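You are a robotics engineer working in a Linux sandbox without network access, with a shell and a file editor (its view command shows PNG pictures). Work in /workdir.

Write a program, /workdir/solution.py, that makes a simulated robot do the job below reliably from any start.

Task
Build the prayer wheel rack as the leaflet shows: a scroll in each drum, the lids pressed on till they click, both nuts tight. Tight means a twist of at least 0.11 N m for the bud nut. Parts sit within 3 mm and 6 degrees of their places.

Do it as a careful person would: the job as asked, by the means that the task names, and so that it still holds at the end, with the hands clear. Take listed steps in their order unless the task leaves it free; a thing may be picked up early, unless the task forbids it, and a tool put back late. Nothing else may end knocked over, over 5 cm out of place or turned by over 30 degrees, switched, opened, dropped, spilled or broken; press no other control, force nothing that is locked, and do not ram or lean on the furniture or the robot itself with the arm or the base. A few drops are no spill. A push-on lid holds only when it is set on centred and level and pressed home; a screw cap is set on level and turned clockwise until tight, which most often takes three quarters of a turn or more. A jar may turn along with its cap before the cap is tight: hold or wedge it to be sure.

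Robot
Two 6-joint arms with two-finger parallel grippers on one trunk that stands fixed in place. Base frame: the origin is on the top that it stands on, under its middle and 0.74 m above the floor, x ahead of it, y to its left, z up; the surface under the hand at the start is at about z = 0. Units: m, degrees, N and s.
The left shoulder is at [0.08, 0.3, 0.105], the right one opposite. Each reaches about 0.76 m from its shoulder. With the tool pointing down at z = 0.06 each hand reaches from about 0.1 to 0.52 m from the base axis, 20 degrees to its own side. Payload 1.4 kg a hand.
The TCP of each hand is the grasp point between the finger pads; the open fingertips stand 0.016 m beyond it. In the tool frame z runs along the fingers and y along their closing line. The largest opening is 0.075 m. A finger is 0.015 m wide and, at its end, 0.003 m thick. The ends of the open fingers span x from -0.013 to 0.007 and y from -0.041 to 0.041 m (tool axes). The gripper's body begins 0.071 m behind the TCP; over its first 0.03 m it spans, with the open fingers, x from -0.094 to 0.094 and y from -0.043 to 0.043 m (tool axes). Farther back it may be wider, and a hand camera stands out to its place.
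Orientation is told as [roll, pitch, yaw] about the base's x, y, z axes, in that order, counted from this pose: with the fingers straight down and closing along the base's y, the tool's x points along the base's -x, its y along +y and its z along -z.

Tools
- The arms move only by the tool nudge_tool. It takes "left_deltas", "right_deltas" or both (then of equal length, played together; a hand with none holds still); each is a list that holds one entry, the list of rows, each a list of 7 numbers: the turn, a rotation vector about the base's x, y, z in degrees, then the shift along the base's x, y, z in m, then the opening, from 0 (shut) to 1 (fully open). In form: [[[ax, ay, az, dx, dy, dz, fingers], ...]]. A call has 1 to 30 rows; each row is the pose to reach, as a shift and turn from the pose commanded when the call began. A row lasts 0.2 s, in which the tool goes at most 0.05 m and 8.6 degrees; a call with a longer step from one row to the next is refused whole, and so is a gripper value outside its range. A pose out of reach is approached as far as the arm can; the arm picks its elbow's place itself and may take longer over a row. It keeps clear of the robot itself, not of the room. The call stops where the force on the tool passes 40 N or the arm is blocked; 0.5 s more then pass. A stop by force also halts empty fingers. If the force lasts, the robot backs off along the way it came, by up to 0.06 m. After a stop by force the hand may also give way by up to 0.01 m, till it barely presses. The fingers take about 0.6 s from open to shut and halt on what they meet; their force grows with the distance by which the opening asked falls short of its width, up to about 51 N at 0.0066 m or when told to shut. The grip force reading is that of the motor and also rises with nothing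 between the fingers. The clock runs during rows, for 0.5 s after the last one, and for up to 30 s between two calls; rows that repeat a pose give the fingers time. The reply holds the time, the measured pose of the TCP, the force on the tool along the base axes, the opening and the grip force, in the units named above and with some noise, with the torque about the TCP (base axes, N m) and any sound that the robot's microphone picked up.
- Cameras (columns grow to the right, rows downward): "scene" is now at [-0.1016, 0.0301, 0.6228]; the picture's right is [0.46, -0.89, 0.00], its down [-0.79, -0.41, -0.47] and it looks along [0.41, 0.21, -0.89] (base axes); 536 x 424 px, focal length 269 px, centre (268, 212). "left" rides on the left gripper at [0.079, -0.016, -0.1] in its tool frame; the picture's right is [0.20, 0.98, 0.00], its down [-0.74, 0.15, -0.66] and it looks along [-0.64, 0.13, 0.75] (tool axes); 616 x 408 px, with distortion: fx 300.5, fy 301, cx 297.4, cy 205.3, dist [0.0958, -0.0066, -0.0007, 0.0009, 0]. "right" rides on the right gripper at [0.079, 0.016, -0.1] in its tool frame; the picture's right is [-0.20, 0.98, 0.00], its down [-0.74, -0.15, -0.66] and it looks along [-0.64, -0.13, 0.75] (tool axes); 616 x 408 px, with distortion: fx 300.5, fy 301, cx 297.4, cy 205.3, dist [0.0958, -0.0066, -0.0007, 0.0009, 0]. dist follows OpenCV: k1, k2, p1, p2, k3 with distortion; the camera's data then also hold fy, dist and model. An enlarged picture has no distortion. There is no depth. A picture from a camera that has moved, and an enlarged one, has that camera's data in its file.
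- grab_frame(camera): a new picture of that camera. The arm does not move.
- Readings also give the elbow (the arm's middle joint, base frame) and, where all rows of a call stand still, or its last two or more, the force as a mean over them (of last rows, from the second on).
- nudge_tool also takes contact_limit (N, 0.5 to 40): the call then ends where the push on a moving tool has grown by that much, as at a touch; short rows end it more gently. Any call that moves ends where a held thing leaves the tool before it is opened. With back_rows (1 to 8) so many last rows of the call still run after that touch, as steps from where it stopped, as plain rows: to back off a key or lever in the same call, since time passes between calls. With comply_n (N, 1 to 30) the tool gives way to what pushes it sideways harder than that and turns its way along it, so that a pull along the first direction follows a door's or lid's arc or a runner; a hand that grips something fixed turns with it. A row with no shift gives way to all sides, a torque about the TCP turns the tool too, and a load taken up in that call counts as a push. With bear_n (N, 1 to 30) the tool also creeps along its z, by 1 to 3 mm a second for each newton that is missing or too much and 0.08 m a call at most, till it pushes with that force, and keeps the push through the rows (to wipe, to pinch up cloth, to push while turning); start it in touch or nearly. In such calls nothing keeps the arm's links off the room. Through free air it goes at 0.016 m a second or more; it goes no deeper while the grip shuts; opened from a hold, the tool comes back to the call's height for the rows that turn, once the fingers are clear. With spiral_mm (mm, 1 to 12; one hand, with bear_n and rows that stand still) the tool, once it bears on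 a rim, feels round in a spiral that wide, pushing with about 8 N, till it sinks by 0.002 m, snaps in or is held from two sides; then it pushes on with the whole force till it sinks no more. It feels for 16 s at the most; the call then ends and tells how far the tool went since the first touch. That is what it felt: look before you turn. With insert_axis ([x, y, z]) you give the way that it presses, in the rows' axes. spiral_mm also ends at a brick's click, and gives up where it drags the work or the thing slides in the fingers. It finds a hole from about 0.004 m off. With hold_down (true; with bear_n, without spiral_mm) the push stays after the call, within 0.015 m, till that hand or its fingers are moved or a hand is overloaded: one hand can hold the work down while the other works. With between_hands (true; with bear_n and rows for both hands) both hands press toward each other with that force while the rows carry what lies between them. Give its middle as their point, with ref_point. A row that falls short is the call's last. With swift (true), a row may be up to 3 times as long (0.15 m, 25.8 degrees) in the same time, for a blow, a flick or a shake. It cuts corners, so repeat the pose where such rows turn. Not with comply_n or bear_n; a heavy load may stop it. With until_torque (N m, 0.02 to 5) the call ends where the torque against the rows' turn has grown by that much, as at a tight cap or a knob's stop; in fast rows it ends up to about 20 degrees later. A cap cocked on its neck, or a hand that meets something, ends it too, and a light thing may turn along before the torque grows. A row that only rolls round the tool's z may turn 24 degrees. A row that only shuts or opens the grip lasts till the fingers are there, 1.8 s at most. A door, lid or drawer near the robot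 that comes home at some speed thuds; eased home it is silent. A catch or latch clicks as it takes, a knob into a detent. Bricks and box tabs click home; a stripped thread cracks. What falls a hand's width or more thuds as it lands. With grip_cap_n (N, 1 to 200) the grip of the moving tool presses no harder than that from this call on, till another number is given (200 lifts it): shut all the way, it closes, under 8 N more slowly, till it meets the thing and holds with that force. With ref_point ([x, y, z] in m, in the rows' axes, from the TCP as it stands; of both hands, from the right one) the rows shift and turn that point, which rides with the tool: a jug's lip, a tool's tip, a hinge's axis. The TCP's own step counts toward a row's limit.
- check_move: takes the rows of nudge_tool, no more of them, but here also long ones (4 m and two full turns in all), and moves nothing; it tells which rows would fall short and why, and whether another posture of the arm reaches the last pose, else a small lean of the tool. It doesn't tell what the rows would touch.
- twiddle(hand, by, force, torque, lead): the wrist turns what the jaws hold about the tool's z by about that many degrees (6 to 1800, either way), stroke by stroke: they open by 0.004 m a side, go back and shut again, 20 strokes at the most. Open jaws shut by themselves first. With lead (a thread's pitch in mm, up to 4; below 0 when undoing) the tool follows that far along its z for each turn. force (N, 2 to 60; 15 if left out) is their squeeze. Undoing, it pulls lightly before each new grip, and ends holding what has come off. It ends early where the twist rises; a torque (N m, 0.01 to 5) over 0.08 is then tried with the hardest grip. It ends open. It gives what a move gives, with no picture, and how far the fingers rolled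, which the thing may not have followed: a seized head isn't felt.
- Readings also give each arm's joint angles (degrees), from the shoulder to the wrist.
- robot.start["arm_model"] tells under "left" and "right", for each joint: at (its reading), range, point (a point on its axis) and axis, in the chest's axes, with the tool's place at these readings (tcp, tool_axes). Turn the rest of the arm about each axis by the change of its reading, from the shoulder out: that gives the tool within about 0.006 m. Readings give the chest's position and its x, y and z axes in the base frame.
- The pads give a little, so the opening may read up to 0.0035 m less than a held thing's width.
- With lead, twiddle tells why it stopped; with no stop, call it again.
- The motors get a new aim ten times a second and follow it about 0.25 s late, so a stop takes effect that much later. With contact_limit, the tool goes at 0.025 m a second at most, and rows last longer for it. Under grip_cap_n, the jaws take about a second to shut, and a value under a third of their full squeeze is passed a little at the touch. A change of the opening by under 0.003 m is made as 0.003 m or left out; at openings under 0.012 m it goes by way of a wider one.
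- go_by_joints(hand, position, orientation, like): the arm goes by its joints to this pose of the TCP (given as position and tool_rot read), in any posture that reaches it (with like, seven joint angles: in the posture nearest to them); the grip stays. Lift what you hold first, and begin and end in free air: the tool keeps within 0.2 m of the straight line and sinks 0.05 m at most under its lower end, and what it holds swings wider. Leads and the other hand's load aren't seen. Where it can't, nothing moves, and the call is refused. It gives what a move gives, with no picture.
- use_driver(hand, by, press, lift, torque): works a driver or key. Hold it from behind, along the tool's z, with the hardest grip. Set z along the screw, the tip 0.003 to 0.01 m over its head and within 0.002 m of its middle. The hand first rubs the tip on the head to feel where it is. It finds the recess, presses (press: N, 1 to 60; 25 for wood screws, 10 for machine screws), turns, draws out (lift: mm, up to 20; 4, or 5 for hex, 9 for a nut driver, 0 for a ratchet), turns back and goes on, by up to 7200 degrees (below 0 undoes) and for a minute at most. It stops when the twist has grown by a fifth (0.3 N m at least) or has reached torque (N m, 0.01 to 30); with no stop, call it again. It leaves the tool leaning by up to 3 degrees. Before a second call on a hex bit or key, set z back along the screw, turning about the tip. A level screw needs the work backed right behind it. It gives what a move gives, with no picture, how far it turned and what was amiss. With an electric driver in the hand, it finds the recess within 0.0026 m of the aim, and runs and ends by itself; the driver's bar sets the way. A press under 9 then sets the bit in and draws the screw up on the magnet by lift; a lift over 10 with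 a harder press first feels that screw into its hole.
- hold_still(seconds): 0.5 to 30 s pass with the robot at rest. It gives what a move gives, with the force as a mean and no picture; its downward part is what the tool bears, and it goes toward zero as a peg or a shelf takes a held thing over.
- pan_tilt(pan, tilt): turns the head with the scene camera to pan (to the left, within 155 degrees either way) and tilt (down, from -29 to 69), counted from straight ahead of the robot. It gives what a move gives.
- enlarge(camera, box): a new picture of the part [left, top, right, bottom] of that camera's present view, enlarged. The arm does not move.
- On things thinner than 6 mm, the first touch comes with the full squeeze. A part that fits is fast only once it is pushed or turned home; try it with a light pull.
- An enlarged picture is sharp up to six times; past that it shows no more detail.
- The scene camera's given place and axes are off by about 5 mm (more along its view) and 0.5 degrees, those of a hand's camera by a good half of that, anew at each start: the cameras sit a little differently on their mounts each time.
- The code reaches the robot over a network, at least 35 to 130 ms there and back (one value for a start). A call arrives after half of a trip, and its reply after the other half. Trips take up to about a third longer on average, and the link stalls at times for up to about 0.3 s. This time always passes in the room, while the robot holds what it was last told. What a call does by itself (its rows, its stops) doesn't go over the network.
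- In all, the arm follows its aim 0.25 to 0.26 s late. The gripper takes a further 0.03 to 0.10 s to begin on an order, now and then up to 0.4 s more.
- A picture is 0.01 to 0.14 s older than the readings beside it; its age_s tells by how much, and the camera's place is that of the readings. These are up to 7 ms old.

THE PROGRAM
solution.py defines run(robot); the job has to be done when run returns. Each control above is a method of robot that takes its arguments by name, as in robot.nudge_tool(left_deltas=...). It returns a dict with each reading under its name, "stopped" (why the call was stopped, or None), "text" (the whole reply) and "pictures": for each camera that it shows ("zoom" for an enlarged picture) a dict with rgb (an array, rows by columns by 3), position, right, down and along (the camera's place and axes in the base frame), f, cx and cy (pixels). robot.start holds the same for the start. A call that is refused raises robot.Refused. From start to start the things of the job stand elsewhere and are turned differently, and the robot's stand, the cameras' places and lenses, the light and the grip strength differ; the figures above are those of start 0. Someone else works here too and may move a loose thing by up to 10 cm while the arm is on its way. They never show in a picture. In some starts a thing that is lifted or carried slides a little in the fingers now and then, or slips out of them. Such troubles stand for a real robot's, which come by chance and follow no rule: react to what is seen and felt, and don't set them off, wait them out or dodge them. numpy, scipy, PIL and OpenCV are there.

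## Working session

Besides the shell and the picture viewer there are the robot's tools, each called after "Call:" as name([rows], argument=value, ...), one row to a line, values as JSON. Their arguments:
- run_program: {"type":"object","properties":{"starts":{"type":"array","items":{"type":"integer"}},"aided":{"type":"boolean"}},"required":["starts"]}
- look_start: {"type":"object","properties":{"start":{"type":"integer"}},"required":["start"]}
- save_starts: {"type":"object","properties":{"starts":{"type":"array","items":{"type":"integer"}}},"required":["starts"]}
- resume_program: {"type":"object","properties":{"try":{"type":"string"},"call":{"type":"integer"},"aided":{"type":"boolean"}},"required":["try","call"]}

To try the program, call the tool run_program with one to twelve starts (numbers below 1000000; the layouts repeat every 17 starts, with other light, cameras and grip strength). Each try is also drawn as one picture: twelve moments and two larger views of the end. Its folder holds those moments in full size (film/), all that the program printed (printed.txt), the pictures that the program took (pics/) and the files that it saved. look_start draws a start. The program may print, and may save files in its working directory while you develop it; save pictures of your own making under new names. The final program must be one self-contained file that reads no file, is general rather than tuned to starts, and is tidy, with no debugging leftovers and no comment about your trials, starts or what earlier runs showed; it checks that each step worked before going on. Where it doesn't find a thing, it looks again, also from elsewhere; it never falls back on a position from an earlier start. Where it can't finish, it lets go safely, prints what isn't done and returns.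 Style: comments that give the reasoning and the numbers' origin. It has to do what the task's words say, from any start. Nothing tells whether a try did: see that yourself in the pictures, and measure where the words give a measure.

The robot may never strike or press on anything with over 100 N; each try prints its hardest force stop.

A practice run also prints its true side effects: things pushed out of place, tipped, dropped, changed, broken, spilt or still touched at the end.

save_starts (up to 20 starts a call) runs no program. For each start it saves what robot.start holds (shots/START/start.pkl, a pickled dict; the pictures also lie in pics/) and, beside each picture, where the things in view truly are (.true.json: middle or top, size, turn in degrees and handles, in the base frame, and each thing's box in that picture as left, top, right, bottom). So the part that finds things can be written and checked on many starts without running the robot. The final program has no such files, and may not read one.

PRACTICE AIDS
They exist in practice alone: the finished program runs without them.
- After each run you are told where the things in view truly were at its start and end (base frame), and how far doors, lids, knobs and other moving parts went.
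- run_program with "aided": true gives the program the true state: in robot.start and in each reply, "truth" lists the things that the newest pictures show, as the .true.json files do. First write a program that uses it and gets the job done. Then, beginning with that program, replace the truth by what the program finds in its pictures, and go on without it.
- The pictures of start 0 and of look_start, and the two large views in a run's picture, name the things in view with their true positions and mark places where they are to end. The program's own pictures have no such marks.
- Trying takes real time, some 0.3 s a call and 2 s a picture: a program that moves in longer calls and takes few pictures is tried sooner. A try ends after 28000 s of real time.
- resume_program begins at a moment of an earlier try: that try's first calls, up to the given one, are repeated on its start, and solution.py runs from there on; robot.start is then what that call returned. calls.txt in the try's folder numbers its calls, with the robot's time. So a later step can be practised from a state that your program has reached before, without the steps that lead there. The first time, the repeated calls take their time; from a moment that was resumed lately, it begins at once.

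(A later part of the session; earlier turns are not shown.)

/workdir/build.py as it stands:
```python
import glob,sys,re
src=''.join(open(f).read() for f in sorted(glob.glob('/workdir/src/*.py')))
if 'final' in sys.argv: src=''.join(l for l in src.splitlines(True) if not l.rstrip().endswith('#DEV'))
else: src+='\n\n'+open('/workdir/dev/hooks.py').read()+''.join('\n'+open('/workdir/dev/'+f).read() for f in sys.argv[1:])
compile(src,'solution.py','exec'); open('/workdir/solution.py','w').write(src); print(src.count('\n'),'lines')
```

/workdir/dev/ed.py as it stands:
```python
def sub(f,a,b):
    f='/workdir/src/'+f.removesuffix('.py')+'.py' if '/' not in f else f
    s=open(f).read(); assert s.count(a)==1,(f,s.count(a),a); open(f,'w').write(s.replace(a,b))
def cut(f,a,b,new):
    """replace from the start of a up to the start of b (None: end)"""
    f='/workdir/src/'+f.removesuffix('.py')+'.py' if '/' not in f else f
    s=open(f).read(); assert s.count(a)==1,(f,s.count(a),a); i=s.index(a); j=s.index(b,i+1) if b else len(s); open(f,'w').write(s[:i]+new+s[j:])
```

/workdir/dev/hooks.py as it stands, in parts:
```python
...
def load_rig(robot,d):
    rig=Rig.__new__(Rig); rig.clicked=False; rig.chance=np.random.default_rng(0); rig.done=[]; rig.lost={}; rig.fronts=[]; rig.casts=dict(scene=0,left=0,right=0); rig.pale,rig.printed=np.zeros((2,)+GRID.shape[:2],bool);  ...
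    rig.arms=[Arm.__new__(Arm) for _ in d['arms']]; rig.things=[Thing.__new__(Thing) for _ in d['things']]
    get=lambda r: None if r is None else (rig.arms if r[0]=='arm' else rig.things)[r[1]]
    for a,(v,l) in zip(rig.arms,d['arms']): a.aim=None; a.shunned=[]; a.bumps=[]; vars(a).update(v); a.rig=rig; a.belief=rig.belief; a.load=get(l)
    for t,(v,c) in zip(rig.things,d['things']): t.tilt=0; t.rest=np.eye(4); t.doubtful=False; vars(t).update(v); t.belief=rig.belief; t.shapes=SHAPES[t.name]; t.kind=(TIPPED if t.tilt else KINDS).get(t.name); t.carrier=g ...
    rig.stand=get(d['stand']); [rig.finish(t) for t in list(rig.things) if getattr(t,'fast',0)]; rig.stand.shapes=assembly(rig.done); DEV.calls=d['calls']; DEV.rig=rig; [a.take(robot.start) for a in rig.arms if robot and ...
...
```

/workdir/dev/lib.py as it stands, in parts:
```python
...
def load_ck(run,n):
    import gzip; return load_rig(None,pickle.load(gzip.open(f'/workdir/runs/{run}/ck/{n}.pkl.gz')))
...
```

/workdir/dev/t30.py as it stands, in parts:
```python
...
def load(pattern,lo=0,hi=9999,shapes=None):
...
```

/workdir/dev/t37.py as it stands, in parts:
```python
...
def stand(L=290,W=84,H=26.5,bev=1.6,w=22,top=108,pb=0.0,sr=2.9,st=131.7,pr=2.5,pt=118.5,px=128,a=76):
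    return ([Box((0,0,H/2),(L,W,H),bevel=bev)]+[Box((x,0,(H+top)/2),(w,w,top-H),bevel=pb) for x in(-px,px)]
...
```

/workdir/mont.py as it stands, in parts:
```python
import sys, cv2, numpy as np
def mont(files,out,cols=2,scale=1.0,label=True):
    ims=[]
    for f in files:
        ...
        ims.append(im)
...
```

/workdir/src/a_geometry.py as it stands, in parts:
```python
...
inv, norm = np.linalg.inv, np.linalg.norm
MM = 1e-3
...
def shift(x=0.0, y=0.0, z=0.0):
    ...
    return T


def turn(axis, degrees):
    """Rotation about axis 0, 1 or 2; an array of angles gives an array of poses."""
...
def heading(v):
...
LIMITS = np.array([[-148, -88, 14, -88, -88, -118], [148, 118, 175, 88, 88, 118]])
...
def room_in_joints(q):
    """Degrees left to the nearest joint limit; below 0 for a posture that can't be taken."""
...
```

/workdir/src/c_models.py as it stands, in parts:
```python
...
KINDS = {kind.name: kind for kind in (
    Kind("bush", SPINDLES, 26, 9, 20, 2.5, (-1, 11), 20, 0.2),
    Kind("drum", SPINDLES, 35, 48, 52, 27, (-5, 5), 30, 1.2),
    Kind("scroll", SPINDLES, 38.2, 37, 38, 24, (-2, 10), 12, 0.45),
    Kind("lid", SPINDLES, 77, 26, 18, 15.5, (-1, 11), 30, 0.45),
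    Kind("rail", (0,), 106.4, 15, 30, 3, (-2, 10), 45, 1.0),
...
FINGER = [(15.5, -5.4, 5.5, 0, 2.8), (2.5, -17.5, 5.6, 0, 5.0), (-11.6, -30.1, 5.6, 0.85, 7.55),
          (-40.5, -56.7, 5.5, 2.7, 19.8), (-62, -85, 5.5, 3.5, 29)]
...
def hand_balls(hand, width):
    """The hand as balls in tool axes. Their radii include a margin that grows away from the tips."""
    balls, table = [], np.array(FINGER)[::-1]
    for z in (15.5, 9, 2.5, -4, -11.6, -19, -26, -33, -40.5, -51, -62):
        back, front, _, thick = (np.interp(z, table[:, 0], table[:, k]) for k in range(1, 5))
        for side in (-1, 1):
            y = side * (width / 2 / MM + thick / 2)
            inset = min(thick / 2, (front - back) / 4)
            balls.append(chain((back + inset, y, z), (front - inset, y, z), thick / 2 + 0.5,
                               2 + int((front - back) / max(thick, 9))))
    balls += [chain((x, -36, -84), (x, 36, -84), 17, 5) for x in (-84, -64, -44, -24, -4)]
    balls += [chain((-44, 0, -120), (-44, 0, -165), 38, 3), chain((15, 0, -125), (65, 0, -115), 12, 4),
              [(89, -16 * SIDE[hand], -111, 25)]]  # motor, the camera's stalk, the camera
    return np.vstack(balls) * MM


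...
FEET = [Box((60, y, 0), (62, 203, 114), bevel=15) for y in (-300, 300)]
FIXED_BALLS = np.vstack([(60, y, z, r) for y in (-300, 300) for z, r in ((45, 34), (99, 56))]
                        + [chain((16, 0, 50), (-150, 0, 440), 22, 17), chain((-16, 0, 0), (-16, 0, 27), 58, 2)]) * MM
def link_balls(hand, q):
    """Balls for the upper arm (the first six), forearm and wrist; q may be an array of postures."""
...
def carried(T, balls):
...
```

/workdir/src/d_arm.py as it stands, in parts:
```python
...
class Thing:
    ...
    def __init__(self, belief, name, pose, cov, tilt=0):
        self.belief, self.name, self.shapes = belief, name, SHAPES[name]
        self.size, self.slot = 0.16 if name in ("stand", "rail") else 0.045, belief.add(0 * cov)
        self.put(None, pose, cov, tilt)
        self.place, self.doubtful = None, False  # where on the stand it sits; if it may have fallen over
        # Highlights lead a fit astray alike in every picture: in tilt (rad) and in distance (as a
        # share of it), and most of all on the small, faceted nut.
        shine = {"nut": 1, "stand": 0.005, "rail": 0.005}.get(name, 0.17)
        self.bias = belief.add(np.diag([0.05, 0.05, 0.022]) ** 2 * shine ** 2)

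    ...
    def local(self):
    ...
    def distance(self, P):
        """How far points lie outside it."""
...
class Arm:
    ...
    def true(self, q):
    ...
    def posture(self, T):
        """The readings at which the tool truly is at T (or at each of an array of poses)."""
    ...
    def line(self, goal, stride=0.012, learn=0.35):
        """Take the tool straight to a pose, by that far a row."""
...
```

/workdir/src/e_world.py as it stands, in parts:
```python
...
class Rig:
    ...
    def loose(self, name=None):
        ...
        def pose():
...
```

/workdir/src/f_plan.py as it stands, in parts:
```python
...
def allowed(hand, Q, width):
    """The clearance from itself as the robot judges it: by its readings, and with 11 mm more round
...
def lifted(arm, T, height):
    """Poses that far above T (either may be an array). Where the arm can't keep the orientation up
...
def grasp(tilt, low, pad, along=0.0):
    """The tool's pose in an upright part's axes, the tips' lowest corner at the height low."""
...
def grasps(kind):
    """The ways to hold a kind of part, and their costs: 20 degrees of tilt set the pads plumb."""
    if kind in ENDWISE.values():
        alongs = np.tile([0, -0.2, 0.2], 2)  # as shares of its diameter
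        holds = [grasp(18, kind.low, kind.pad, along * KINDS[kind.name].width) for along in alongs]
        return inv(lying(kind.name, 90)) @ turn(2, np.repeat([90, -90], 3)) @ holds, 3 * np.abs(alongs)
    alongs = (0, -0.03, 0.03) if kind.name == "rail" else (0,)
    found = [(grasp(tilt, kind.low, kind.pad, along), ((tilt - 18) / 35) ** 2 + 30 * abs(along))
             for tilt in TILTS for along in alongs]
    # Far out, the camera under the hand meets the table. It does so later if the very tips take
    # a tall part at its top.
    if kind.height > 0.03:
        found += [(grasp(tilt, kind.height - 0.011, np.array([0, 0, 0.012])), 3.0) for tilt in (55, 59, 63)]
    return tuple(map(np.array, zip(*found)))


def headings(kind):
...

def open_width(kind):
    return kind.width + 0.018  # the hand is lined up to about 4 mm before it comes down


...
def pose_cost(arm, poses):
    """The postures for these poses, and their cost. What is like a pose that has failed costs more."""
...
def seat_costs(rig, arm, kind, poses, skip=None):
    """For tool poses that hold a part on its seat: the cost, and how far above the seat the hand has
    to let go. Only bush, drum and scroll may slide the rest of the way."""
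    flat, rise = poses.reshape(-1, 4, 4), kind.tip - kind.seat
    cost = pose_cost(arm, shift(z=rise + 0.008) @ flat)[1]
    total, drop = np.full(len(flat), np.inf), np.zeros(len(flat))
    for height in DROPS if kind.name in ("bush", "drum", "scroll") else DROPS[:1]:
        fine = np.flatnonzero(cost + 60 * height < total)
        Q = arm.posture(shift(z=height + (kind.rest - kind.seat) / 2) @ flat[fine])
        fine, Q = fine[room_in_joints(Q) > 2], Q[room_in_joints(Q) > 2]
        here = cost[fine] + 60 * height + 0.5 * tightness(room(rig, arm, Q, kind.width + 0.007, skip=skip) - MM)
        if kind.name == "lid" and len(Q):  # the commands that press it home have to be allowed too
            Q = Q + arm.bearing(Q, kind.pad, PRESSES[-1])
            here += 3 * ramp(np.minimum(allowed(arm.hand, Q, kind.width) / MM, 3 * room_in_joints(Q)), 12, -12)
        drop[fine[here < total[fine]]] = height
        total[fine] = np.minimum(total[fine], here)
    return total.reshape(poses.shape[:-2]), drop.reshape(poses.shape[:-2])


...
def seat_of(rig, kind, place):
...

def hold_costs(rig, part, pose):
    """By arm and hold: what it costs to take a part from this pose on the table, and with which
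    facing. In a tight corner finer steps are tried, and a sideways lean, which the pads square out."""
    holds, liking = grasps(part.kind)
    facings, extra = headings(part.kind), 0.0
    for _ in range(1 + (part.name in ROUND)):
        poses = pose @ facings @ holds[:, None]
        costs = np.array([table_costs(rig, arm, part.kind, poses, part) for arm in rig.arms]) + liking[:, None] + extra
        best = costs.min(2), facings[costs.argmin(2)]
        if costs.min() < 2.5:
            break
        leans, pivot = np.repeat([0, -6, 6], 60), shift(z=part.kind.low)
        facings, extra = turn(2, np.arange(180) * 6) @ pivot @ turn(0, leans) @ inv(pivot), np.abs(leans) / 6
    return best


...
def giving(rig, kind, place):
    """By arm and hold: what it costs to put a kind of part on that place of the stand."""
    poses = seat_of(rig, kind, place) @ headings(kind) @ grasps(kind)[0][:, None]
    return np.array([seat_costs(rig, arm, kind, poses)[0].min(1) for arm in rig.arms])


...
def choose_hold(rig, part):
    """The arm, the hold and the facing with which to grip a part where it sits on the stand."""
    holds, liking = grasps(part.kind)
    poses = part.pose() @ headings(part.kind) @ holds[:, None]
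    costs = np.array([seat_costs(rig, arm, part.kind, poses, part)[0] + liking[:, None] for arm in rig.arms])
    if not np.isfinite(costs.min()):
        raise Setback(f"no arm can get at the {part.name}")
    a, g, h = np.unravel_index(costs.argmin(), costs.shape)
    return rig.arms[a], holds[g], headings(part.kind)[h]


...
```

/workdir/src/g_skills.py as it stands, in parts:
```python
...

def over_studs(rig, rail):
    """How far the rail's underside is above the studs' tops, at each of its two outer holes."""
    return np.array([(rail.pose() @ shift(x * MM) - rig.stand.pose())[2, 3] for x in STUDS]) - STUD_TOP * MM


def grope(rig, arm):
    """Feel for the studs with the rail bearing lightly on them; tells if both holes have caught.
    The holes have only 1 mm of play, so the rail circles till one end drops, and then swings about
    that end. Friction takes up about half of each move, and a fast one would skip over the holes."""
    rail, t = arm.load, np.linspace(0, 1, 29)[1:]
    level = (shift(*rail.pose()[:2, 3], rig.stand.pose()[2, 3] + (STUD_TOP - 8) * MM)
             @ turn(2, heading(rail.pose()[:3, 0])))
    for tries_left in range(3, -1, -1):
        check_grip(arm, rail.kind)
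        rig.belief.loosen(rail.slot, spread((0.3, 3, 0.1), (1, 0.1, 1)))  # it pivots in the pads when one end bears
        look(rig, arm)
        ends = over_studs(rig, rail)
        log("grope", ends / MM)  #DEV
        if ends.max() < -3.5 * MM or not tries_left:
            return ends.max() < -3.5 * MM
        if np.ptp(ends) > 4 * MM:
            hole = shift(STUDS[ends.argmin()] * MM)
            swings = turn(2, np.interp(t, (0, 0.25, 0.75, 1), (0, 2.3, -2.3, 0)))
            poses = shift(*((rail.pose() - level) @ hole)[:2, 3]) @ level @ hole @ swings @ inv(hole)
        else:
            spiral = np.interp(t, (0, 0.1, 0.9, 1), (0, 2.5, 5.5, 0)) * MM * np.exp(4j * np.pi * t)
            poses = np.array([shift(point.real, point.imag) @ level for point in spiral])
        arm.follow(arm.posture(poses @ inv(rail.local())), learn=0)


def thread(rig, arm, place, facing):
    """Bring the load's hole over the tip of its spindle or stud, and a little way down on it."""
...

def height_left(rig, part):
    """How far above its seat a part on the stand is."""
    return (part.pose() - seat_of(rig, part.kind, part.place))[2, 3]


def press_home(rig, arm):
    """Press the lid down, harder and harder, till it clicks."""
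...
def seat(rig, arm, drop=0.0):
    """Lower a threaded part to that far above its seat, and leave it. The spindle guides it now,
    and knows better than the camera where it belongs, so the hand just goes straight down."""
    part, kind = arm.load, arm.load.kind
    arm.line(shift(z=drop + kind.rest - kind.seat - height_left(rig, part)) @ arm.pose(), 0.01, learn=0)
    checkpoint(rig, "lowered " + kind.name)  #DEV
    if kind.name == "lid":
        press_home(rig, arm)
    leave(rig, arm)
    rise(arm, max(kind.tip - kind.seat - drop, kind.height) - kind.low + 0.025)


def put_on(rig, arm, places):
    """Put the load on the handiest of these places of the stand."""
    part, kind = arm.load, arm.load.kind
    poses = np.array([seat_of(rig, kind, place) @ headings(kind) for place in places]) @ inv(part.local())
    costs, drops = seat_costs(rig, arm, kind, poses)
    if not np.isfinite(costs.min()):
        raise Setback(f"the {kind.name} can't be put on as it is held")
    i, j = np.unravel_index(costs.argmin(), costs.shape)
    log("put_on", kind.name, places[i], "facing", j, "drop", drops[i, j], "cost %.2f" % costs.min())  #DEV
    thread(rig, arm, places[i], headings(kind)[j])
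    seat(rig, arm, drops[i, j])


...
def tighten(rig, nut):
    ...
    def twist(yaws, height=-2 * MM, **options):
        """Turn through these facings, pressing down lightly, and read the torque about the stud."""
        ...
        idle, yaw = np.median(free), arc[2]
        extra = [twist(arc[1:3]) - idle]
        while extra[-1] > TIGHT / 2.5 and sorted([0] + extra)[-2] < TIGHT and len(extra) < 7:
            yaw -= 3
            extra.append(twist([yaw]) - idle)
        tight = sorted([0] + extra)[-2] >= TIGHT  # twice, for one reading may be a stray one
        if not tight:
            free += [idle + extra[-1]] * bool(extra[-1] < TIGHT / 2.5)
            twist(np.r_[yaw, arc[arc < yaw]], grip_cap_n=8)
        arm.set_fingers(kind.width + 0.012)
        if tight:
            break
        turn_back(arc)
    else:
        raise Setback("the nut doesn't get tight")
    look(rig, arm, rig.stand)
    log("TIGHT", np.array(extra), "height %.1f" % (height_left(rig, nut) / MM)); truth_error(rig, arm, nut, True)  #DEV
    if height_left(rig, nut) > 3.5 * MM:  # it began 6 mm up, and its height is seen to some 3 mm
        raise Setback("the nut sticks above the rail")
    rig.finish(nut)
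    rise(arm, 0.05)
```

View /tmp/a.jpg

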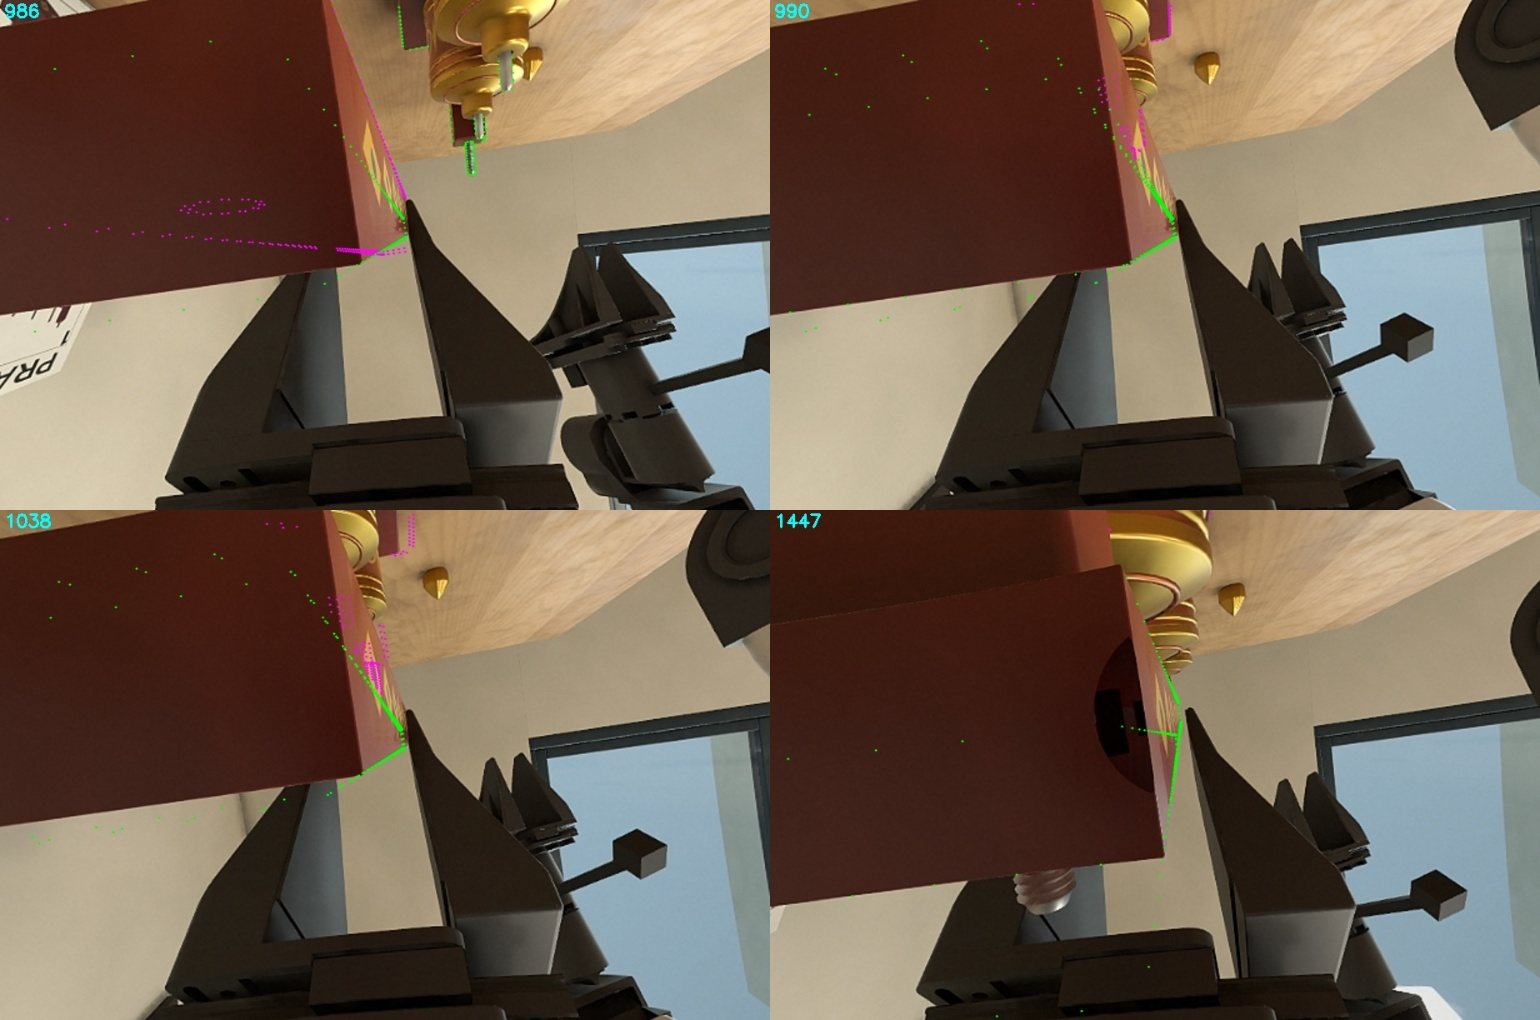

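```bash
cd /workdir && grep -h "PLAN rail" runs/0[34]*/log.txt | awk '{for(i=1;i<=NF;i++) if($i=="grasp") g=$(i+1); for(i=1;i<=NF;i++) if($i=="cost") c=$(i+1); print int(g/3), g%3, c}' | sort -n | awk '{a[$1" "$2]=a[$1" "$2]" "$3} END{for(k in a) print k":"a[k]}' | sort -n | cut -c1-250
cat > /tmp/t.py <<'EOF'
exec(open('/workdir/dev/lib.py').read())
rig=load_ck('045_start1017',881)
arm=rig.arms[0]
s=rig.belief.x[arm.slot]; print(s[:6],s[6:10],s[10:13])
rail=rig.loose('rail')[0]
hold=grasps(rail.kind)[0][4]
g=rail.pose()@hold
for h in (0.06,0.04,0.02,0):
    T=lifted(arm,g,h); q=arm.posture(T); true=arm.true(q)
    b=carried(T,hand_balls('left',0.048)); hb=hand_balls('left',0.048); L=link_balls('left',true)
    print(h,'q',q,'true',true)
    for nm,B,loc in (('hand',b,hb),('link',L[6:],L[6:])):
        d=np.min([f.distance(B[:,:3]) for f in FEET],0)-B[:,3]; i=d.argmin(); print('  ',nm,'feet %.4f'%d[i],loc[i],B[i])
        D=norm(B[:,None,:3]-FIXED_BALLS[None,:,:3],axis=-1)-B[:,None,3]-FIXED_BALLS[None,:,3]; i,j=np.unravel_index(D.argmin(),D.shape); print('  ',nm,'fixed %.4f'%D[i,j],loc[i],B[i],FIXED_BALLS[j])
        d=rig.stand.distance(B[:,:3])-B[:,3]; i=d.argmin(); print('  ',nm,'stand %.4f'%d[i],loc[i],B[i])
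    D=norm(b[:,None,:3]-L[None,:5,:3],axis=-1)-b[:,None,3]-L[None,:5,3]; i,j=np.unravel_index(D.argmin(),D.shape); print('   upper %.4f'%D[i,j],hb[i],b[i],L[j])
    print('   allowed',allowed('left',q[None],0.048))
EOF
OMP_NUM_THREADS=1 python /tmp/t.py; sed -n '833,835p;886,888p' runs/045_start1017/calls.txt | cut -c1-200; python - <<'EOF'
import pickle
ft,_=pickle.load(open('/workdir/runs/045_start1017/ft.pkl','rb'))
for r in ft:
    if r[1]=='left' and (828<=r[0]<=840 or 880<=r[0]<=892): print(r)
EOF
```

```text
1 1: 5.52 5.56 8.06
1 2: 5.11 5.15 5.37
2 0: 4.30
3 0: 2.91 3.08 3.09
3 2: 1.87 3.51
4 0: 1.16 1.42 1.49 2.07 2.10 2.14 2.15 2.23 2.28 2.61 2.61 3.36 3.72 3.78 4.08
4 2: 1.82 11.50
5 0: 0.79 0.83 0.86 1.46 1.46 1.47 2.00 2.03 2.14
6 0: 0.85 0.85 0.93 1.31 1.53 1.59 1.64 1.68
7 1: 2.24 2.31 2.70
8 1: 5.08
[-0.413 -0.764  0.79  -5.846  1.198 -0.687] [1.382 0.213 2.168 3.05 ] [-0.022 -0.003  0.005]
0.06 q [ 20.006  -8.929 131.915  77.17  -20.984  52.875] true [ 21.03  -14.697 135.887  73.717 -19.025  50.741]
   hand feet 0.0771 [0.004 0.025 0.015 0.002] [0.167 0.256 0.067 0.002]
   hand fixed 0.0400 [-0.009  0.038 -0.062  0.015] [0.166 0.302 0.132 0.015] [0.06  0.3   0.099 0.056]
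   hand stand 0.0110 [-0.071 -0.038 -0.062  0.015] [0.255 0.335 0.107 0.015]
   link feet 0.1657 [0.223 0.363 0.213 0.045] [0.223 0.363 0.213 0.045]
   link fixed 0.1077 [0.223 0.363 0.213 0.045] [0.223 0.363 0.213 0.045] [0.06  0.3   0.099 0.056]
   link stand 0.0662 [0.223 0.363 0.213 0.045] [0.223 0.363 0.213 0.045]
   upper 0.0483 [-0.009  0.038 -0.062  0.015] [0.166 0.302 0.132 0.015] [0.062 0.301 0.142 0.041]
   allowed [0.043]
0.04 q [ 23.762 -10.241 137.943  73.711 -20.041  49.028] true [ 25.326 -16.139 141.845  70.582 -17.869  46.38 ]
   hand feet 0.0554 [0.004 0.025 0.015 0.002] [0.148 0.262 0.047 0.002]
   hand fixed 0.0176 [-0.009  0.038 -0.062  0.015] [0.147 0.307 0.112 0.015] [0.06  0.3   0.099 0.056]
   hand stand 0.0135 [-0.071 -0.038 -0.062  0.015] [0.237 0.34  0.087 0.015]
   link feet 0.1385 [0.204 0.368 0.193 0.045] [0.204 0.368 0.193 0.045]
   link fixed 0.0846 [0.204 0.368 0.193 0.045] [0.204 0.368 0.193 0.045] [0.06  0.3   0.099 0.056]
   link stand 0.0642 [0.204 0.368 0.193 0.045] [0.204 0.368 0.193 0.045]
   upper 0.0326 [-0.004  0.036 -0.084  0.017] [0.151 0.311 0.134 0.017] [0.061 0.301 0.141 0.041]
   allowed [0.023]
0.02 q [ 25.89   -9.335 142.361  69.061 -19.474  46.866] true [ 27.779 -15.315 146.346  66.    -17.166  43.915]
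   hand feet 0.0444 [-0.001  0.031 -0.026  0.007] [0.14  0.287 0.063 0.007]
   hand fixed 0.0079 [-0.009  0.038 -0.062  0.015] [0.138 0.31  0.092 0.015] [0.06  0.3   0.099 0.056]
   hand stand 0.0191 [-0.084 -0.036 -0.084  0.017] [0.231 0.364 0.082 0.017]
   link feet 0.1173 [0.195 0.371 0.173 0.045] [0.195 0.371 0.173 0.045]
   link fixed 0.0689 [0.195 0.371 0.173 0.045] [0.195 0.371 0.173 0.045] [0.06  0.3   0.099 0.056]
   link stand 0.0614 [0.195 0.371 0.173 0.045] [0.195 0.371 0.173 0.045]
   upper 0.0275 [-0.004  0.036 -0.084  0.017] [0.142 0.314 0.114 0.017] [0.062 0.301 0.141 0.041]
   allowed [0.014]
0 q [ 25.889  -6.267 145.214  63.136 -19.474  46.868] true [ 27.779 -12.26  149.44   59.849 -17.166  43.915]
   hand feet 0.0383 [-0.007  0.036 -0.051  0.013] [0.138 0.303 0.063 0.013]
   hand fixed 0.0098 [-0.004  0.036 -0.084  0.017] [0.142 0.314 0.094 0.017] [0.06  0.3   0.099 0.056]
   hand stand 0.0156 [-0.071 -0.038 -0.062  0.015] [0.227 0.343 0.047 0.015]
   link feet 0.1031 [0.195 0.371 0.153 0.045] [0.195 0.371 0.153 0.045]
   link fixed 0.0612 [0.195 0.371 0.153 0.045] [0.195 0.371 0.153 0.045] [0.06  0.3   0.099 0.056]
   link stand 0.0534 [0.195 0.371 0.153 0.045] [0.195 0.371 0.153 0.045]
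   upper 0.0346 [-0.004  0.036 -0.084  0.017] [0.142 0.314 0.094 0.017] [0.063 0.302 0.142 0.041]
   allowed [0.013]
833 618.8 s check_move
834 623.6 s nudge_tool
835 623.7 s check_move
886 650.6 s check_move
887 652.4 s nudge_tool
888 652.4 s check_move
(831, 'left', [7.2, -13.4, 0.0, 109.0, 69.5, 93.7, 13.6], None, [-3.6, -1.4, -3.1], [-0.03, -0.03, -0.08], False)
(834, 'left', [-19.9, -9.4, 0.0, 129.9, 77.1, 65.8, 50.6], None, [2.3, -0.8, 11.9], [1.06, -0.87, -0.2], False)
(836, 'left', [-36.4, -26.0, 0.0, 126.9, 85.8, 44.9, 28.9], None, [-0.8, -3.7, -2.7], [0.09, 0.04, 0.04], False)
(840, 'left', [-59.9, -16.3, 0.0, 98.9, 75.2, 89.9, 0.3], None, [-0.7, -2.3, -4.1], [-0.09, -0.07, 0.04], False)
(884, 'left', [-20.3, -8.9, 0.0, 132.0, 77.5, 69.3, 52.9], None, [0.5, 0.3, 1.4], [0.11, -0.02, -0.06], False)
(887, 'left', [-25.6, -13.3, 0.0, 139.2, 69.9, 65.5, 42.6], None, [-1.0, -3.9, 25.1], [2.4, -2.03, 0.13], False)
(889, 'left', [-43.2, -29.6, 0.0, 131.7, 85.5, 43.2, 19.4], None, [3.0, 0.2, 3.2], [0.06, 0.06, -0.01], False)
```

```bash
cd /workdir && cat > /tmp/t.py <<'EOF'
exec(open('/workdir/dev/lib.py').read())
np.set_printoptions(precision=1,linewidth=200)
for n in (831,965):
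    rig=load_ck('045_start1017',n)
    rail=rig.loose('rail')[0]
    print(n,rail.pose()[:3,3],heading(rail.pose()[:3,0]))
    g=giving(rig,rail.kind,0); t=hold_costs(rig,rail,rail.pose())[0]
    for a in range(2):
        print('give',a); print(g[a].reshape(-1,3).T); print('take',a); print(t[a].reshape(-1,3).T)
arm=rig.arms[0]
for k in (3,12,15,18,21):
    for f in headings(rail.kind):
        T=shift(z=0.0326)@seat_of(rig,rail.kind,0)@f@grasps(rail.kind)[0][k]
        print(k,arm.posture(T),room_in_joints(arm.posture(T)))
print(LIMITS)
EOF
OMP_NUM_THREADS=1 python /tmp/t.py; cat dev/plan_test.py
```

```text
831 [0.2 0.3 0. ] 74.28992955736608
give 0
[[inf inf inf inf inf inf inf inf inf inf]
 [inf 2.5 inf inf inf inf inf inf inf inf]
 [inf inf inf inf inf inf inf inf inf inf]]
take 0
[[inf 2.9 1.2 1.3 2.8 inf inf inf inf inf]
 [inf 3.  2.9 4.  inf inf inf inf inf inf]
 [inf 3.5 2.  1.6 1.6 2.8 inf inf inf inf]]
give 1
[[inf inf inf inf inf inf inf inf 3.  inf]
 [inf inf inf inf inf inf inf inf 0.4 0.3]
 [inf inf inf inf inf inf inf inf inf inf]]
take 1
[[inf inf inf inf inf inf inf inf inf inf]
 [inf inf inf inf inf inf inf inf inf inf]
 [inf inf inf inf inf inf inf inf inf inf]]
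965 [0.2 0.  0. ] -89.92884049874134
give 0
[[inf inf inf inf inf inf inf inf inf inf]
 [inf inf inf inf inf inf inf inf inf inf]
 [inf inf inf inf inf inf inf inf inf inf]]
take 0
[[inf inf 1.4 0.6 0.3 0.3 0.4 0.8 3.9 inf]
 [inf 4.3 2.1 1.5 1.2 1.2 1.4 1.8 4.9 inf]
 [inf inf 2.7 1.5 1.2 1.2 1.3 1.7 4.7 inf]]
give 1
[[inf inf inf inf inf inf inf inf 3.4 inf]
 [inf inf inf inf inf inf inf inf 0.4 0.3]
 [inf inf inf inf inf inf inf inf inf inf]]
take 1
[[inf 2.8 1.1 0.5 0.3 0.3 0.4 0.8 3.6 inf]
 [inf 3.2 1.9 1.4 1.2 1.2 1.3 1.7 4.6 inf]
 [inf inf 2.1 1.4 1.2 1.2 1.3 1.6 4.5 inf]]
3 [ 18.4   1.2 103.7  88.6 -24.4  70.9] -0.6398854276191344
3 [-28.5   7.1  97.6  93.   19.8 -58.3] -4.9546376359678845
12 [-3.6 -3.1 99.3 90.1  8.6 94.6] -2.0815637944393615
12 [ -8.4  -3.2  99.4  87.9 -11.2 -80.5] 0.0966600966920339
15 [-10.7  -1.3  97.6  93.3  18.3 102.3] -5.250637773373555
15 [ -1.3  -3.5  99.6  88.9 -21.4 -87.7] -0.9420036694890541
18 [-17.3   1.8  95.9  97.7  27.3 110.8] -9.692734964740339
18 [  5.7  -2.4  99.9  91.3 -31.4 -95.7] -3.3291931998395654
21 [-23.2   6.1  94.5 103.4  35.  120.2] -15.41591148820261
21 [  12.3    0.2  100.1   95.3  -40.5 -104.9] -7.2973877627604935
[[-148  -88   14  -88  -88 -118]
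 [ 148  118  175   88   88  118]]
"""python dev/plan_test.py L [seed]: the whole job without pictures; the belief is the truth"""
import sys
exec(open('/workdir/dev/fake.py').read().split("if __name__")[0].replace("exec(compile(open('/workdir/solution.py').read(),'/workdir/solution.py','exec'))","exec(open('/workdir/dev/lib.py').read())"))
class Stub(Fake):
    def render(s,c,box=None): return s.S['pictures'][c]
    def fingers(s,h,w): s.w[h]=w if w>0 else WIDTH[0]
    def nudge_tool(s,**k):
        r=Fake.nudge_tool(s,**k); r['heard']='snap' if WIDTH[0]==KINDS['lid'].width else None; return r
WIDTH=[0]
def look(rig,arm,thing=None): return None
def examine(*a): return True
Rig.observe=lambda *a: True
Rig.picture=lambda *a: None
Rig.in_sight=lambda *a: False
Rig.survey=lambda *a: None
def explore(*a): pass
def truth_error(*a): pass
def checkpoint(*a): pass
_reach=reach_for
def reach_for(rig,arm,part,goal): WIDTH[0]=part.kind.width; _reach(rig,arm,part,goal)
def gauge(*a): pass
def inspect(rig,part): part.doubtful=False
def align(*a,**k): pass
def look_on_stand(*a): pass
LOADED=LOADED*0
def tighten(rig,nut):
    arm,hold,arc=choose_stroke(rig,nut); reach_for(rig,arm,nut,lambda height=0.0: shift(z=height)@nut.pose()@turn(2,arc[0])@hold); rig.finish(nut); rise(arm,0.05)
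def setup(L,seed):
    R=Stub(L+17*seed)
    for h in SIDE: R.off[h]*=0
    rig=Rig(R); rng=np.random.default_rng(seed*17+L)
    for a in rig.arms: rig.belief.x[a.slot]=rng.multivariate_normal(np.zeros(len(a.slot)),a.unknown)*0.7*bool(seed)
    for k,x,y,yaw in layout(L):
        t=Thing(rig.belief,k,shift(x,y)@turn(2,yaw),on_table(1)); rig.things.append(t)
        if k=='stand': rig.stand=t
    seen={}
    for f in glob.glob(f'/workdir/shots/{L}/pics/*.true.json'):
        for t in json.load(open(f))['things']:
            if t['name'] not in NAMES.values() and 'size' in t and 'centre' in t: seen[(t['name'],tuple(t['centre']))]=t
    for t in seen.values():
        if max(t['size'])<0.6: rig.covered|=Box((0,0,0),np.array(t['size'])/MM).distance(apply(inv(shift(*t['centre'][:2])@turn(2,t.get('yaw',0))),GRID))<0.005
    rig.bare=~rig.covered; rig.map_clutter()
    for k in KINDS:
        n=sum(t.name==k for t in rig.things)
        if n<len(KINDS[k].places):
            t=Thing(rig.belief,k,np.eye(4),on_table(1)); t.anchor=free_spots(rig,t)[0]; rig.things.append(t)
    for a in rig.arms: a.swing([tucked(a,a.q[0]),tucked(a,60*SIDE[a.hand])])
    return rig
if __name__=='__main__':
    L=int(sys.argv[1]); seed=int(sys.argv[2]) if sys.argv[2:] else 0
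    os.makedirs(f'/workdir/fake/p{L}_{seed}',exist_ok=True); os.chdir(f'/workdir/fake/p{L}_{seed}'); t0=time.time()
    rig=setup(L,seed); import io
    with contextlib.redirect_stdout(io.StringIO()) as out: build(rig); stow(rig)
    print(L,seed,'done',len(rig.done),'clock %.0f real %.0f'%(rig.robot.clock,time.time()-t0),out.getvalue().replace('\n',' | ')[:420],flush=True)
```

```bash
cd /workdir && cat > /tmp/e2.py <<'EOF'
import sys; sys.path.insert(0,'/workdir/dev')
from ed import *
sub('c_models', """    balls, table = [], np.array(FINGER)[::-1]
""", """    table = np.array(FINGER)[::-1]
    balls = [[(x, side * (width / 2 / MM + 22), -67, 10)] for side in (-1, 1) for x in (-1, -85)]  # the fingers' feet
""")
sub('f_plan', """    alongs = (0, -0.03, 0.03) if kind.name == "rail" else (0,)
    found = [(grasp(tilt, kind.low, kind.pad, along), ((tilt - 18) / 35) ** 2 + 30 * abs(along))
             for tilt in TILTS for along in alongs]""", """    # At the two steepest tilts the rail's end would stand right before the camera.
    tilts, alongs = (TILTS[:-2], (0, -0.03, 0.03)) if kind.name == "rail" else (TILTS, (0,))
    found = [(grasp(tilt, kind.low, kind.pad, along), ((tilt - 18) / 35) ** 2 + 30 * abs(along))
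             for tilt in tilts for along in alongs]""")
sub('f_plan', """def open_width(kind):""", """def seatings(kind):
    \"\"\"How a part may be turned as it goes on. At the studs' height the wrist can't always point
    straight down, so the rail may lean sideways; the play of its holes allows for 7 degrees.\"\"\"
    return (headings(kind)[:, None] @ turn(0, (0, -3, 3, -6, 6) if kind.name == "rail" else (0,))).reshape(-1, 4, 4)


def open_width(kind):""")
sub('f_plan', """    cost = pose_cost(arm, shift(z=rise + 0.008) @ flat)[1]
""", """    cost = pose_cost(arm, shift(z=rise + 0.008) @ flat)[1] + (flat[:, 2, 1] / 0.1) ** 2  # level is best
""")
sub('f_plan', """    poses = seat_of(rig, kind, place) @ headings(kind) @ grasps(kind)[0][:, None]""", """    poses = seat_of(rig, kind, place) @ seatings(kind) @ grasps(kind)[0][:, None]""")
sub('f_plan', """def hold_costs(rig, part, pose):""", """def height_left(rig, part):
    \"\"\"How far above its seat a part on the stand is.\"\"\"
    return (part.pose() - seat_of(rig, part.kind, part.place))[2, 3]


def hold_costs(rig, part, pose):""")
sub('g_skills', """def height_left(rig, part):
    \"\"\"How far above its seat a part on the stand is.\"\"\"
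    return (part.pose() - seat_of(rig, part.kind, part.place))[2, 3]


""", "")
sub('f_plan', """    poses = part.pose() @ headings(part.kind) @ holds[:, None]
    costs = np.array([seat_costs""", """    poses = shift(z=-height_left(rig, part)) @ part.pose() @ seatings(part.kind) @ holds[:, None]
    costs = np.array([seat_costs""")
sub('f_plan', """    return rig.arms[a], holds[g], headings(part.kind)[h]""", """    return rig.arms[a], holds[g], seatings(part.kind)[h]""")
sub('g_skills', """    poses = np.array([seat_of(rig, kind, place) @ headings(kind) for place in places])""", """    poses = np.array([seat_of(rig, kind, place) @ seatings(kind) for place in places])""")
sub('g_skills', """    thread(rig, arm, places[i], headings(kind)[j])""", """    thread(rig, arm, places[i], seatings(kind)[j])""")
sub('g_skills', """             @ turn(2, heading(rail.pose()[:3, 0])))""", """             @ turn(2, heading(rail.pose()[:3, 0])) @ leaning(rail))""")
sub('g_skills', """def over_studs(rig, rail):""", """def leaning(part):
    \"\"\"The turn by which the rail leans sideways; the round parts are always held level.\"\"\"
    return turn(0, np.degrees(part.pose()[2, 1]) * (part.name == "rail"))


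def over_studs(rig, rail):""")
sub('g_skills', """    arm.line(shift(z=drop + kind.rest - kind.seat - height_left(rig, part)) @ arm.pose(), 0.01, learn=0)""",
"""    upright = part.pose() @ inv(leaning(part)) @ inv(part.local())
    arm.line(shift(z=drop + kind.rest - kind.seat - height_left(rig, part)) @ upright, 0.01, learn=0)""")
EOF
python /tmp/e2.py; cat > /tmp/t.py <<'EOF'
exec(open('/workdir/dev/lib.py').read())
np.set_printoptions(precision=1,linewidth=200)
print(len(hand_balls('left',0.03)), hand_balls('left',0.03)[::-2][-3:]*1000)
for n in (831,):
    rig=load_ck('045_start1017',n)
    rail=rig.loose('rail')[0]
    g=giving(rig,rail.kind,0); t=hold_costs(rig,rail,rail.pose())[0]
    for a in range(1):
        print('give',a); print(g[a].reshape(-1,3).T); print('take',a); print(t[a].reshape(-1,3).T)
rig=load_ck('045_start1017',965); print(giving(rig,KINDS['rail'],0)[0].reshape(-1,3).T)
EOF
OMP_NUM_THREADS=1 python /tmp/t.py; ./sg 045_start1008 1100 1260 "gauge|ERR|threaded|SEATED|stroke h|twist|held" | cut -c1-150
```

```text
137 [[ -4.  -16.4  15.5   1.9]
 [ -1.   37.  -67.   10. ]
 [ -1.  -37.  -67.   10. ]]
give 0
[[inf 2.9 2.5 2.4 2.5 2.9 4.1 inf]
 [2.8 2.2 2.1 2.3 2.9 3.7 inf inf]
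 [inf 3.5 2.8 2.2 2.  2.1 2.6 4.6]]
take 0
[[inf inf 1.4 2.7 inf inf inf inf]
 [inf 3.5 4.8 inf inf inf inf inf]
 [inf 3.9 2.1 1.6 1.9 3.6 inf inf]]
[[inf 3.1 2.5 2.4 2.5 3.1 inf inf]
 [2.8 2.2 2.2 2.3 2.8 3.6 inf inf]
 [inf inf 2.8 2.2 2.  2.1 2.7 4.6]]
1106 960.4 held nut [-0.15 -0.96 -0. 1.26 0.21 -1.08]
1106 960.4 put_on nut 128 facing 14 drop 0.0 cost 1.76
1121 973.4 gauge [0.49 0.95 -0.37 -2.3 2.55 -1.02]
1121 973.4 ERR nut view 1.8 lat 0.1 up -0.0 dist 134 | z -1.7 true [292. 364. 136.]
1121 973.4 gauged [0.42 0.55 -0.36 -2.37 2.38 0.01] [0.0496 -0.0143 -0.0153]
1121 973.4 ERR nut view 0.7 lat 0.0 up -0.0 dist 134 | z -0.7 true [292. 364. 136.]
1131 979.5 ERR nut view -0.0 lat 0.6 up 0.9 dist 134 | z 0.2 true [288. 389. 150.]
1135 981.3 threaded nut 0 0 [-0.28 1.05 0.04 -3.05 -0.46 -0.03]
1135 981.3 ERR nut view 0.7 lat 0.1 up 0.1 dist 134 | z -0.7 true [288. 391. 145.]
1147 986.9 ERR nut view 1.6 lat -0.5 up 1.0 dist 134 | z -1.3 true [288. 388. 148.]
1151 988.8 threaded nut 1 0 [0.4 -0.13 -0.48 1.21 1.1 -4.52]
1151 988.8 ERR nut view 1.5 lat -0.5 up 0.9 dist 134 | z -1.3 true [289. 388. 141.]
1156 991.6 SEATED nut 128 True [127.29 -0.52 127.13]
1156 991.6 ERR nut view 0.7 lat -0.1 up 0.7 dist 137 | z -0.5 true [289. 388. 141.]
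1158 993.7 STROKE left cost 2.36 [-165. -315.] tilt 20
1165 1002.8 fit nut left BAD share 0.41 n 82 maha 11.1 d [-0.21 0.37 -0. 0.82 -0.29 0.73] sd [0.4385 0.1824 0.5104] f 1051 swell 0.08
1175 1009.2 twist 8 0.047 width 43.7
1177 1010.3 twist 15 0.056 width 43.7
1179 1011.4 twist 22 0.085 width 43.7
1181 1012.5 twist 30 0.076 width 43.7
1183 1014.4 CHECKPOINT stroke real 1879
1192 1018.6 stroke height 7.8 idle 0.076
1192 1018.6 ERR nut view -2.0 lat -0.6 up 0.7 dist 132 | z 1.7 true [289. 388. 141.] {'yaw': 16.0, 'tilt': 0, 'foot_top_z': [0.127, 0.154]}
1195 1022.1 twist 15 0.061 width 24.9
1197 1026.8 twist 150 0.066 width 25.2
1200 1032.9 CHECKPOINT stroke real 1923
1203 1032.9 stroke height 7.3 idle 0.068
1203 1032.9 ERR nut view -2.1 lat -0.5 up 0.1 dist 135 | z 1.2 true [289. 388. 141.] {'yaw': -132.0, 'tilt': 0, 'foot_top_z': [0.127, 0.154]}
1206 1038.4 twist 15 0.068 width 25.2
1208 1043.1 twist 150 0.062 width 25.8
1211 1049.2 CHECKPOINT stroke real 1967
1214 1049.2 stroke height 7.2 idle 0.068
1214 1049.2 ERR nut view -2.6 lat -0.5 up 0.7 dist 136 | z 2.0 true [289. 388. 140.] {'yaw': 78.0, 'tilt': 0, 'foot_top_z': [0.127, 0.154]}
1217 1054.6 twist 15 0.086 width 24.6
1219 1059.3 twist 150 0.103 width 24.9
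1222 1065.3 CHECKPOINT stroke real 2008
1228 1067.7 stroke height 7.9 idle 0.072
1228 1067.7 ERR nut view -3.3 lat -0.9 up 1.2 dist 134 | z 2.7 true [289. 388. 140.] {'yaw': -72.0, 'tilt': 0, 'foot_top_z': [0.126, 0.153]}
1231 1071.2 twist 15 0.099 width 24.6
1233 1075.9 twist 150 0.110 width 25.2
1236 1082.0 CHECKPOINT stroke real 2051
1242 1085.8 fit nut left BAD share 0.39 n 76 maha 2.5 d [-0.24 0.18 -0.03 0.27 0.29 0.17] sd [0.3137 0.1687 0.2443] f 922 swell 0.18
1242 1085.8 stroke height 8.2 idle 0.076
1242 1085.8 ERR nut view -4.0 lat -1.2 up 2.1 dist 136 | z 3.9 true [289. 388. 139.] {'yaw': 140.0, 'tilt': 0, 'foot_top_z': [0.126, 0.153]}
1245 1089.1 twist 15 0.081 width 25.2
1247 1093.8 twist 150 0.079 width 25.8
1250 1099.9 CHECKPOINT stroke real 2097
1256 1103.9 fit nut left BAD share 0.41 n 76 maha 1.1 d [-0.24 0.17 -0.01 0.25 0.18 0.2 ] sd [0.3086 0.1718 0.2419] f 922 swell 0.17
1256 1103.9 stroke height 8.1 idle 0.078
1256 1103.9 ERR nut view -4.0 lat -1.3 up 2.0 dist 135 | z 3.8 true [289. 388. 139.] {'yaw': -11.0, 'tilt': 0, 'foot_top_z': [0.125, 0.152]}
1259 1107.2 twist 15 0.100 width 24.6
```

```bash
cd /workdir && cat > /tmp/e3.py <<'EOF'
import sys; sys.path.insert(0,'/workdir/dev')
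from ed import *
sub('d_arm', """        self.place, self.doubtful = None, False  # where on the stand it sits; if it may have fallen over
""", """        self.place, self.doubtful = None, False  # where on the stand it sits; if it may have fallen over
        self.turns = 0.0  # by how many it has been screwed down
""")
sub('g_skills', """            twist(np.r_[yaw, arc[arc < yaw]], grip_cap_n=8)
""", """            twist(np.r_[yaw, arc[arc < yaw]], grip_cap_n=8)
            nut.turns += (arc[0] - arc[-1]) / 360
""")
sub('g_skills', """    if height_left(rig, nut) > 3.5 * MM:  # it began 6 mm up, and its height is seen to some 3 mm
""", """    # It began 6 mm, or six turns, above the rail. Its height is seen only to some 3 mm, so either counts.
    if height_left(rig, nut) > 3.5 * MM and nut.turns < 5:
""")
EOF
python /tmp/e3.py; sed -i 's/t.tilt=0; t.rest=np.eye(4);/t.turns=0; t.tilt=0; t.rest=np.eye(4);/' dev/hooks.py; python build.py; export OMP_NUM_THREADS=1; time (for L in 0 2 4 5 6 8 14 15 16 1; do echo $L; done | xargs -P2 -I{} python dev/plan_test.py {} 3 2>&1 | cut -c1-300)
```

```text
2674 lines
0 3 done 15 clock 361 real 28 
2 3 done 15 clock 370 real 31 
5 3 done 15 clock 355 real 31 
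4 3 done 15 clock 373 real 35 
8 3 done 15 clock 341 real 27 
6 3 done 15 clock 353 real 29 
14 3 done 15 clock 370 real 30 
15 3 done 15 clock 348 real 32 
16 3 done 15 clock 372 real 30 
1 3 done 15 clock 374 real 36 
real	2m41.176s
user	4m59.327s
sys	0m6.805s
```

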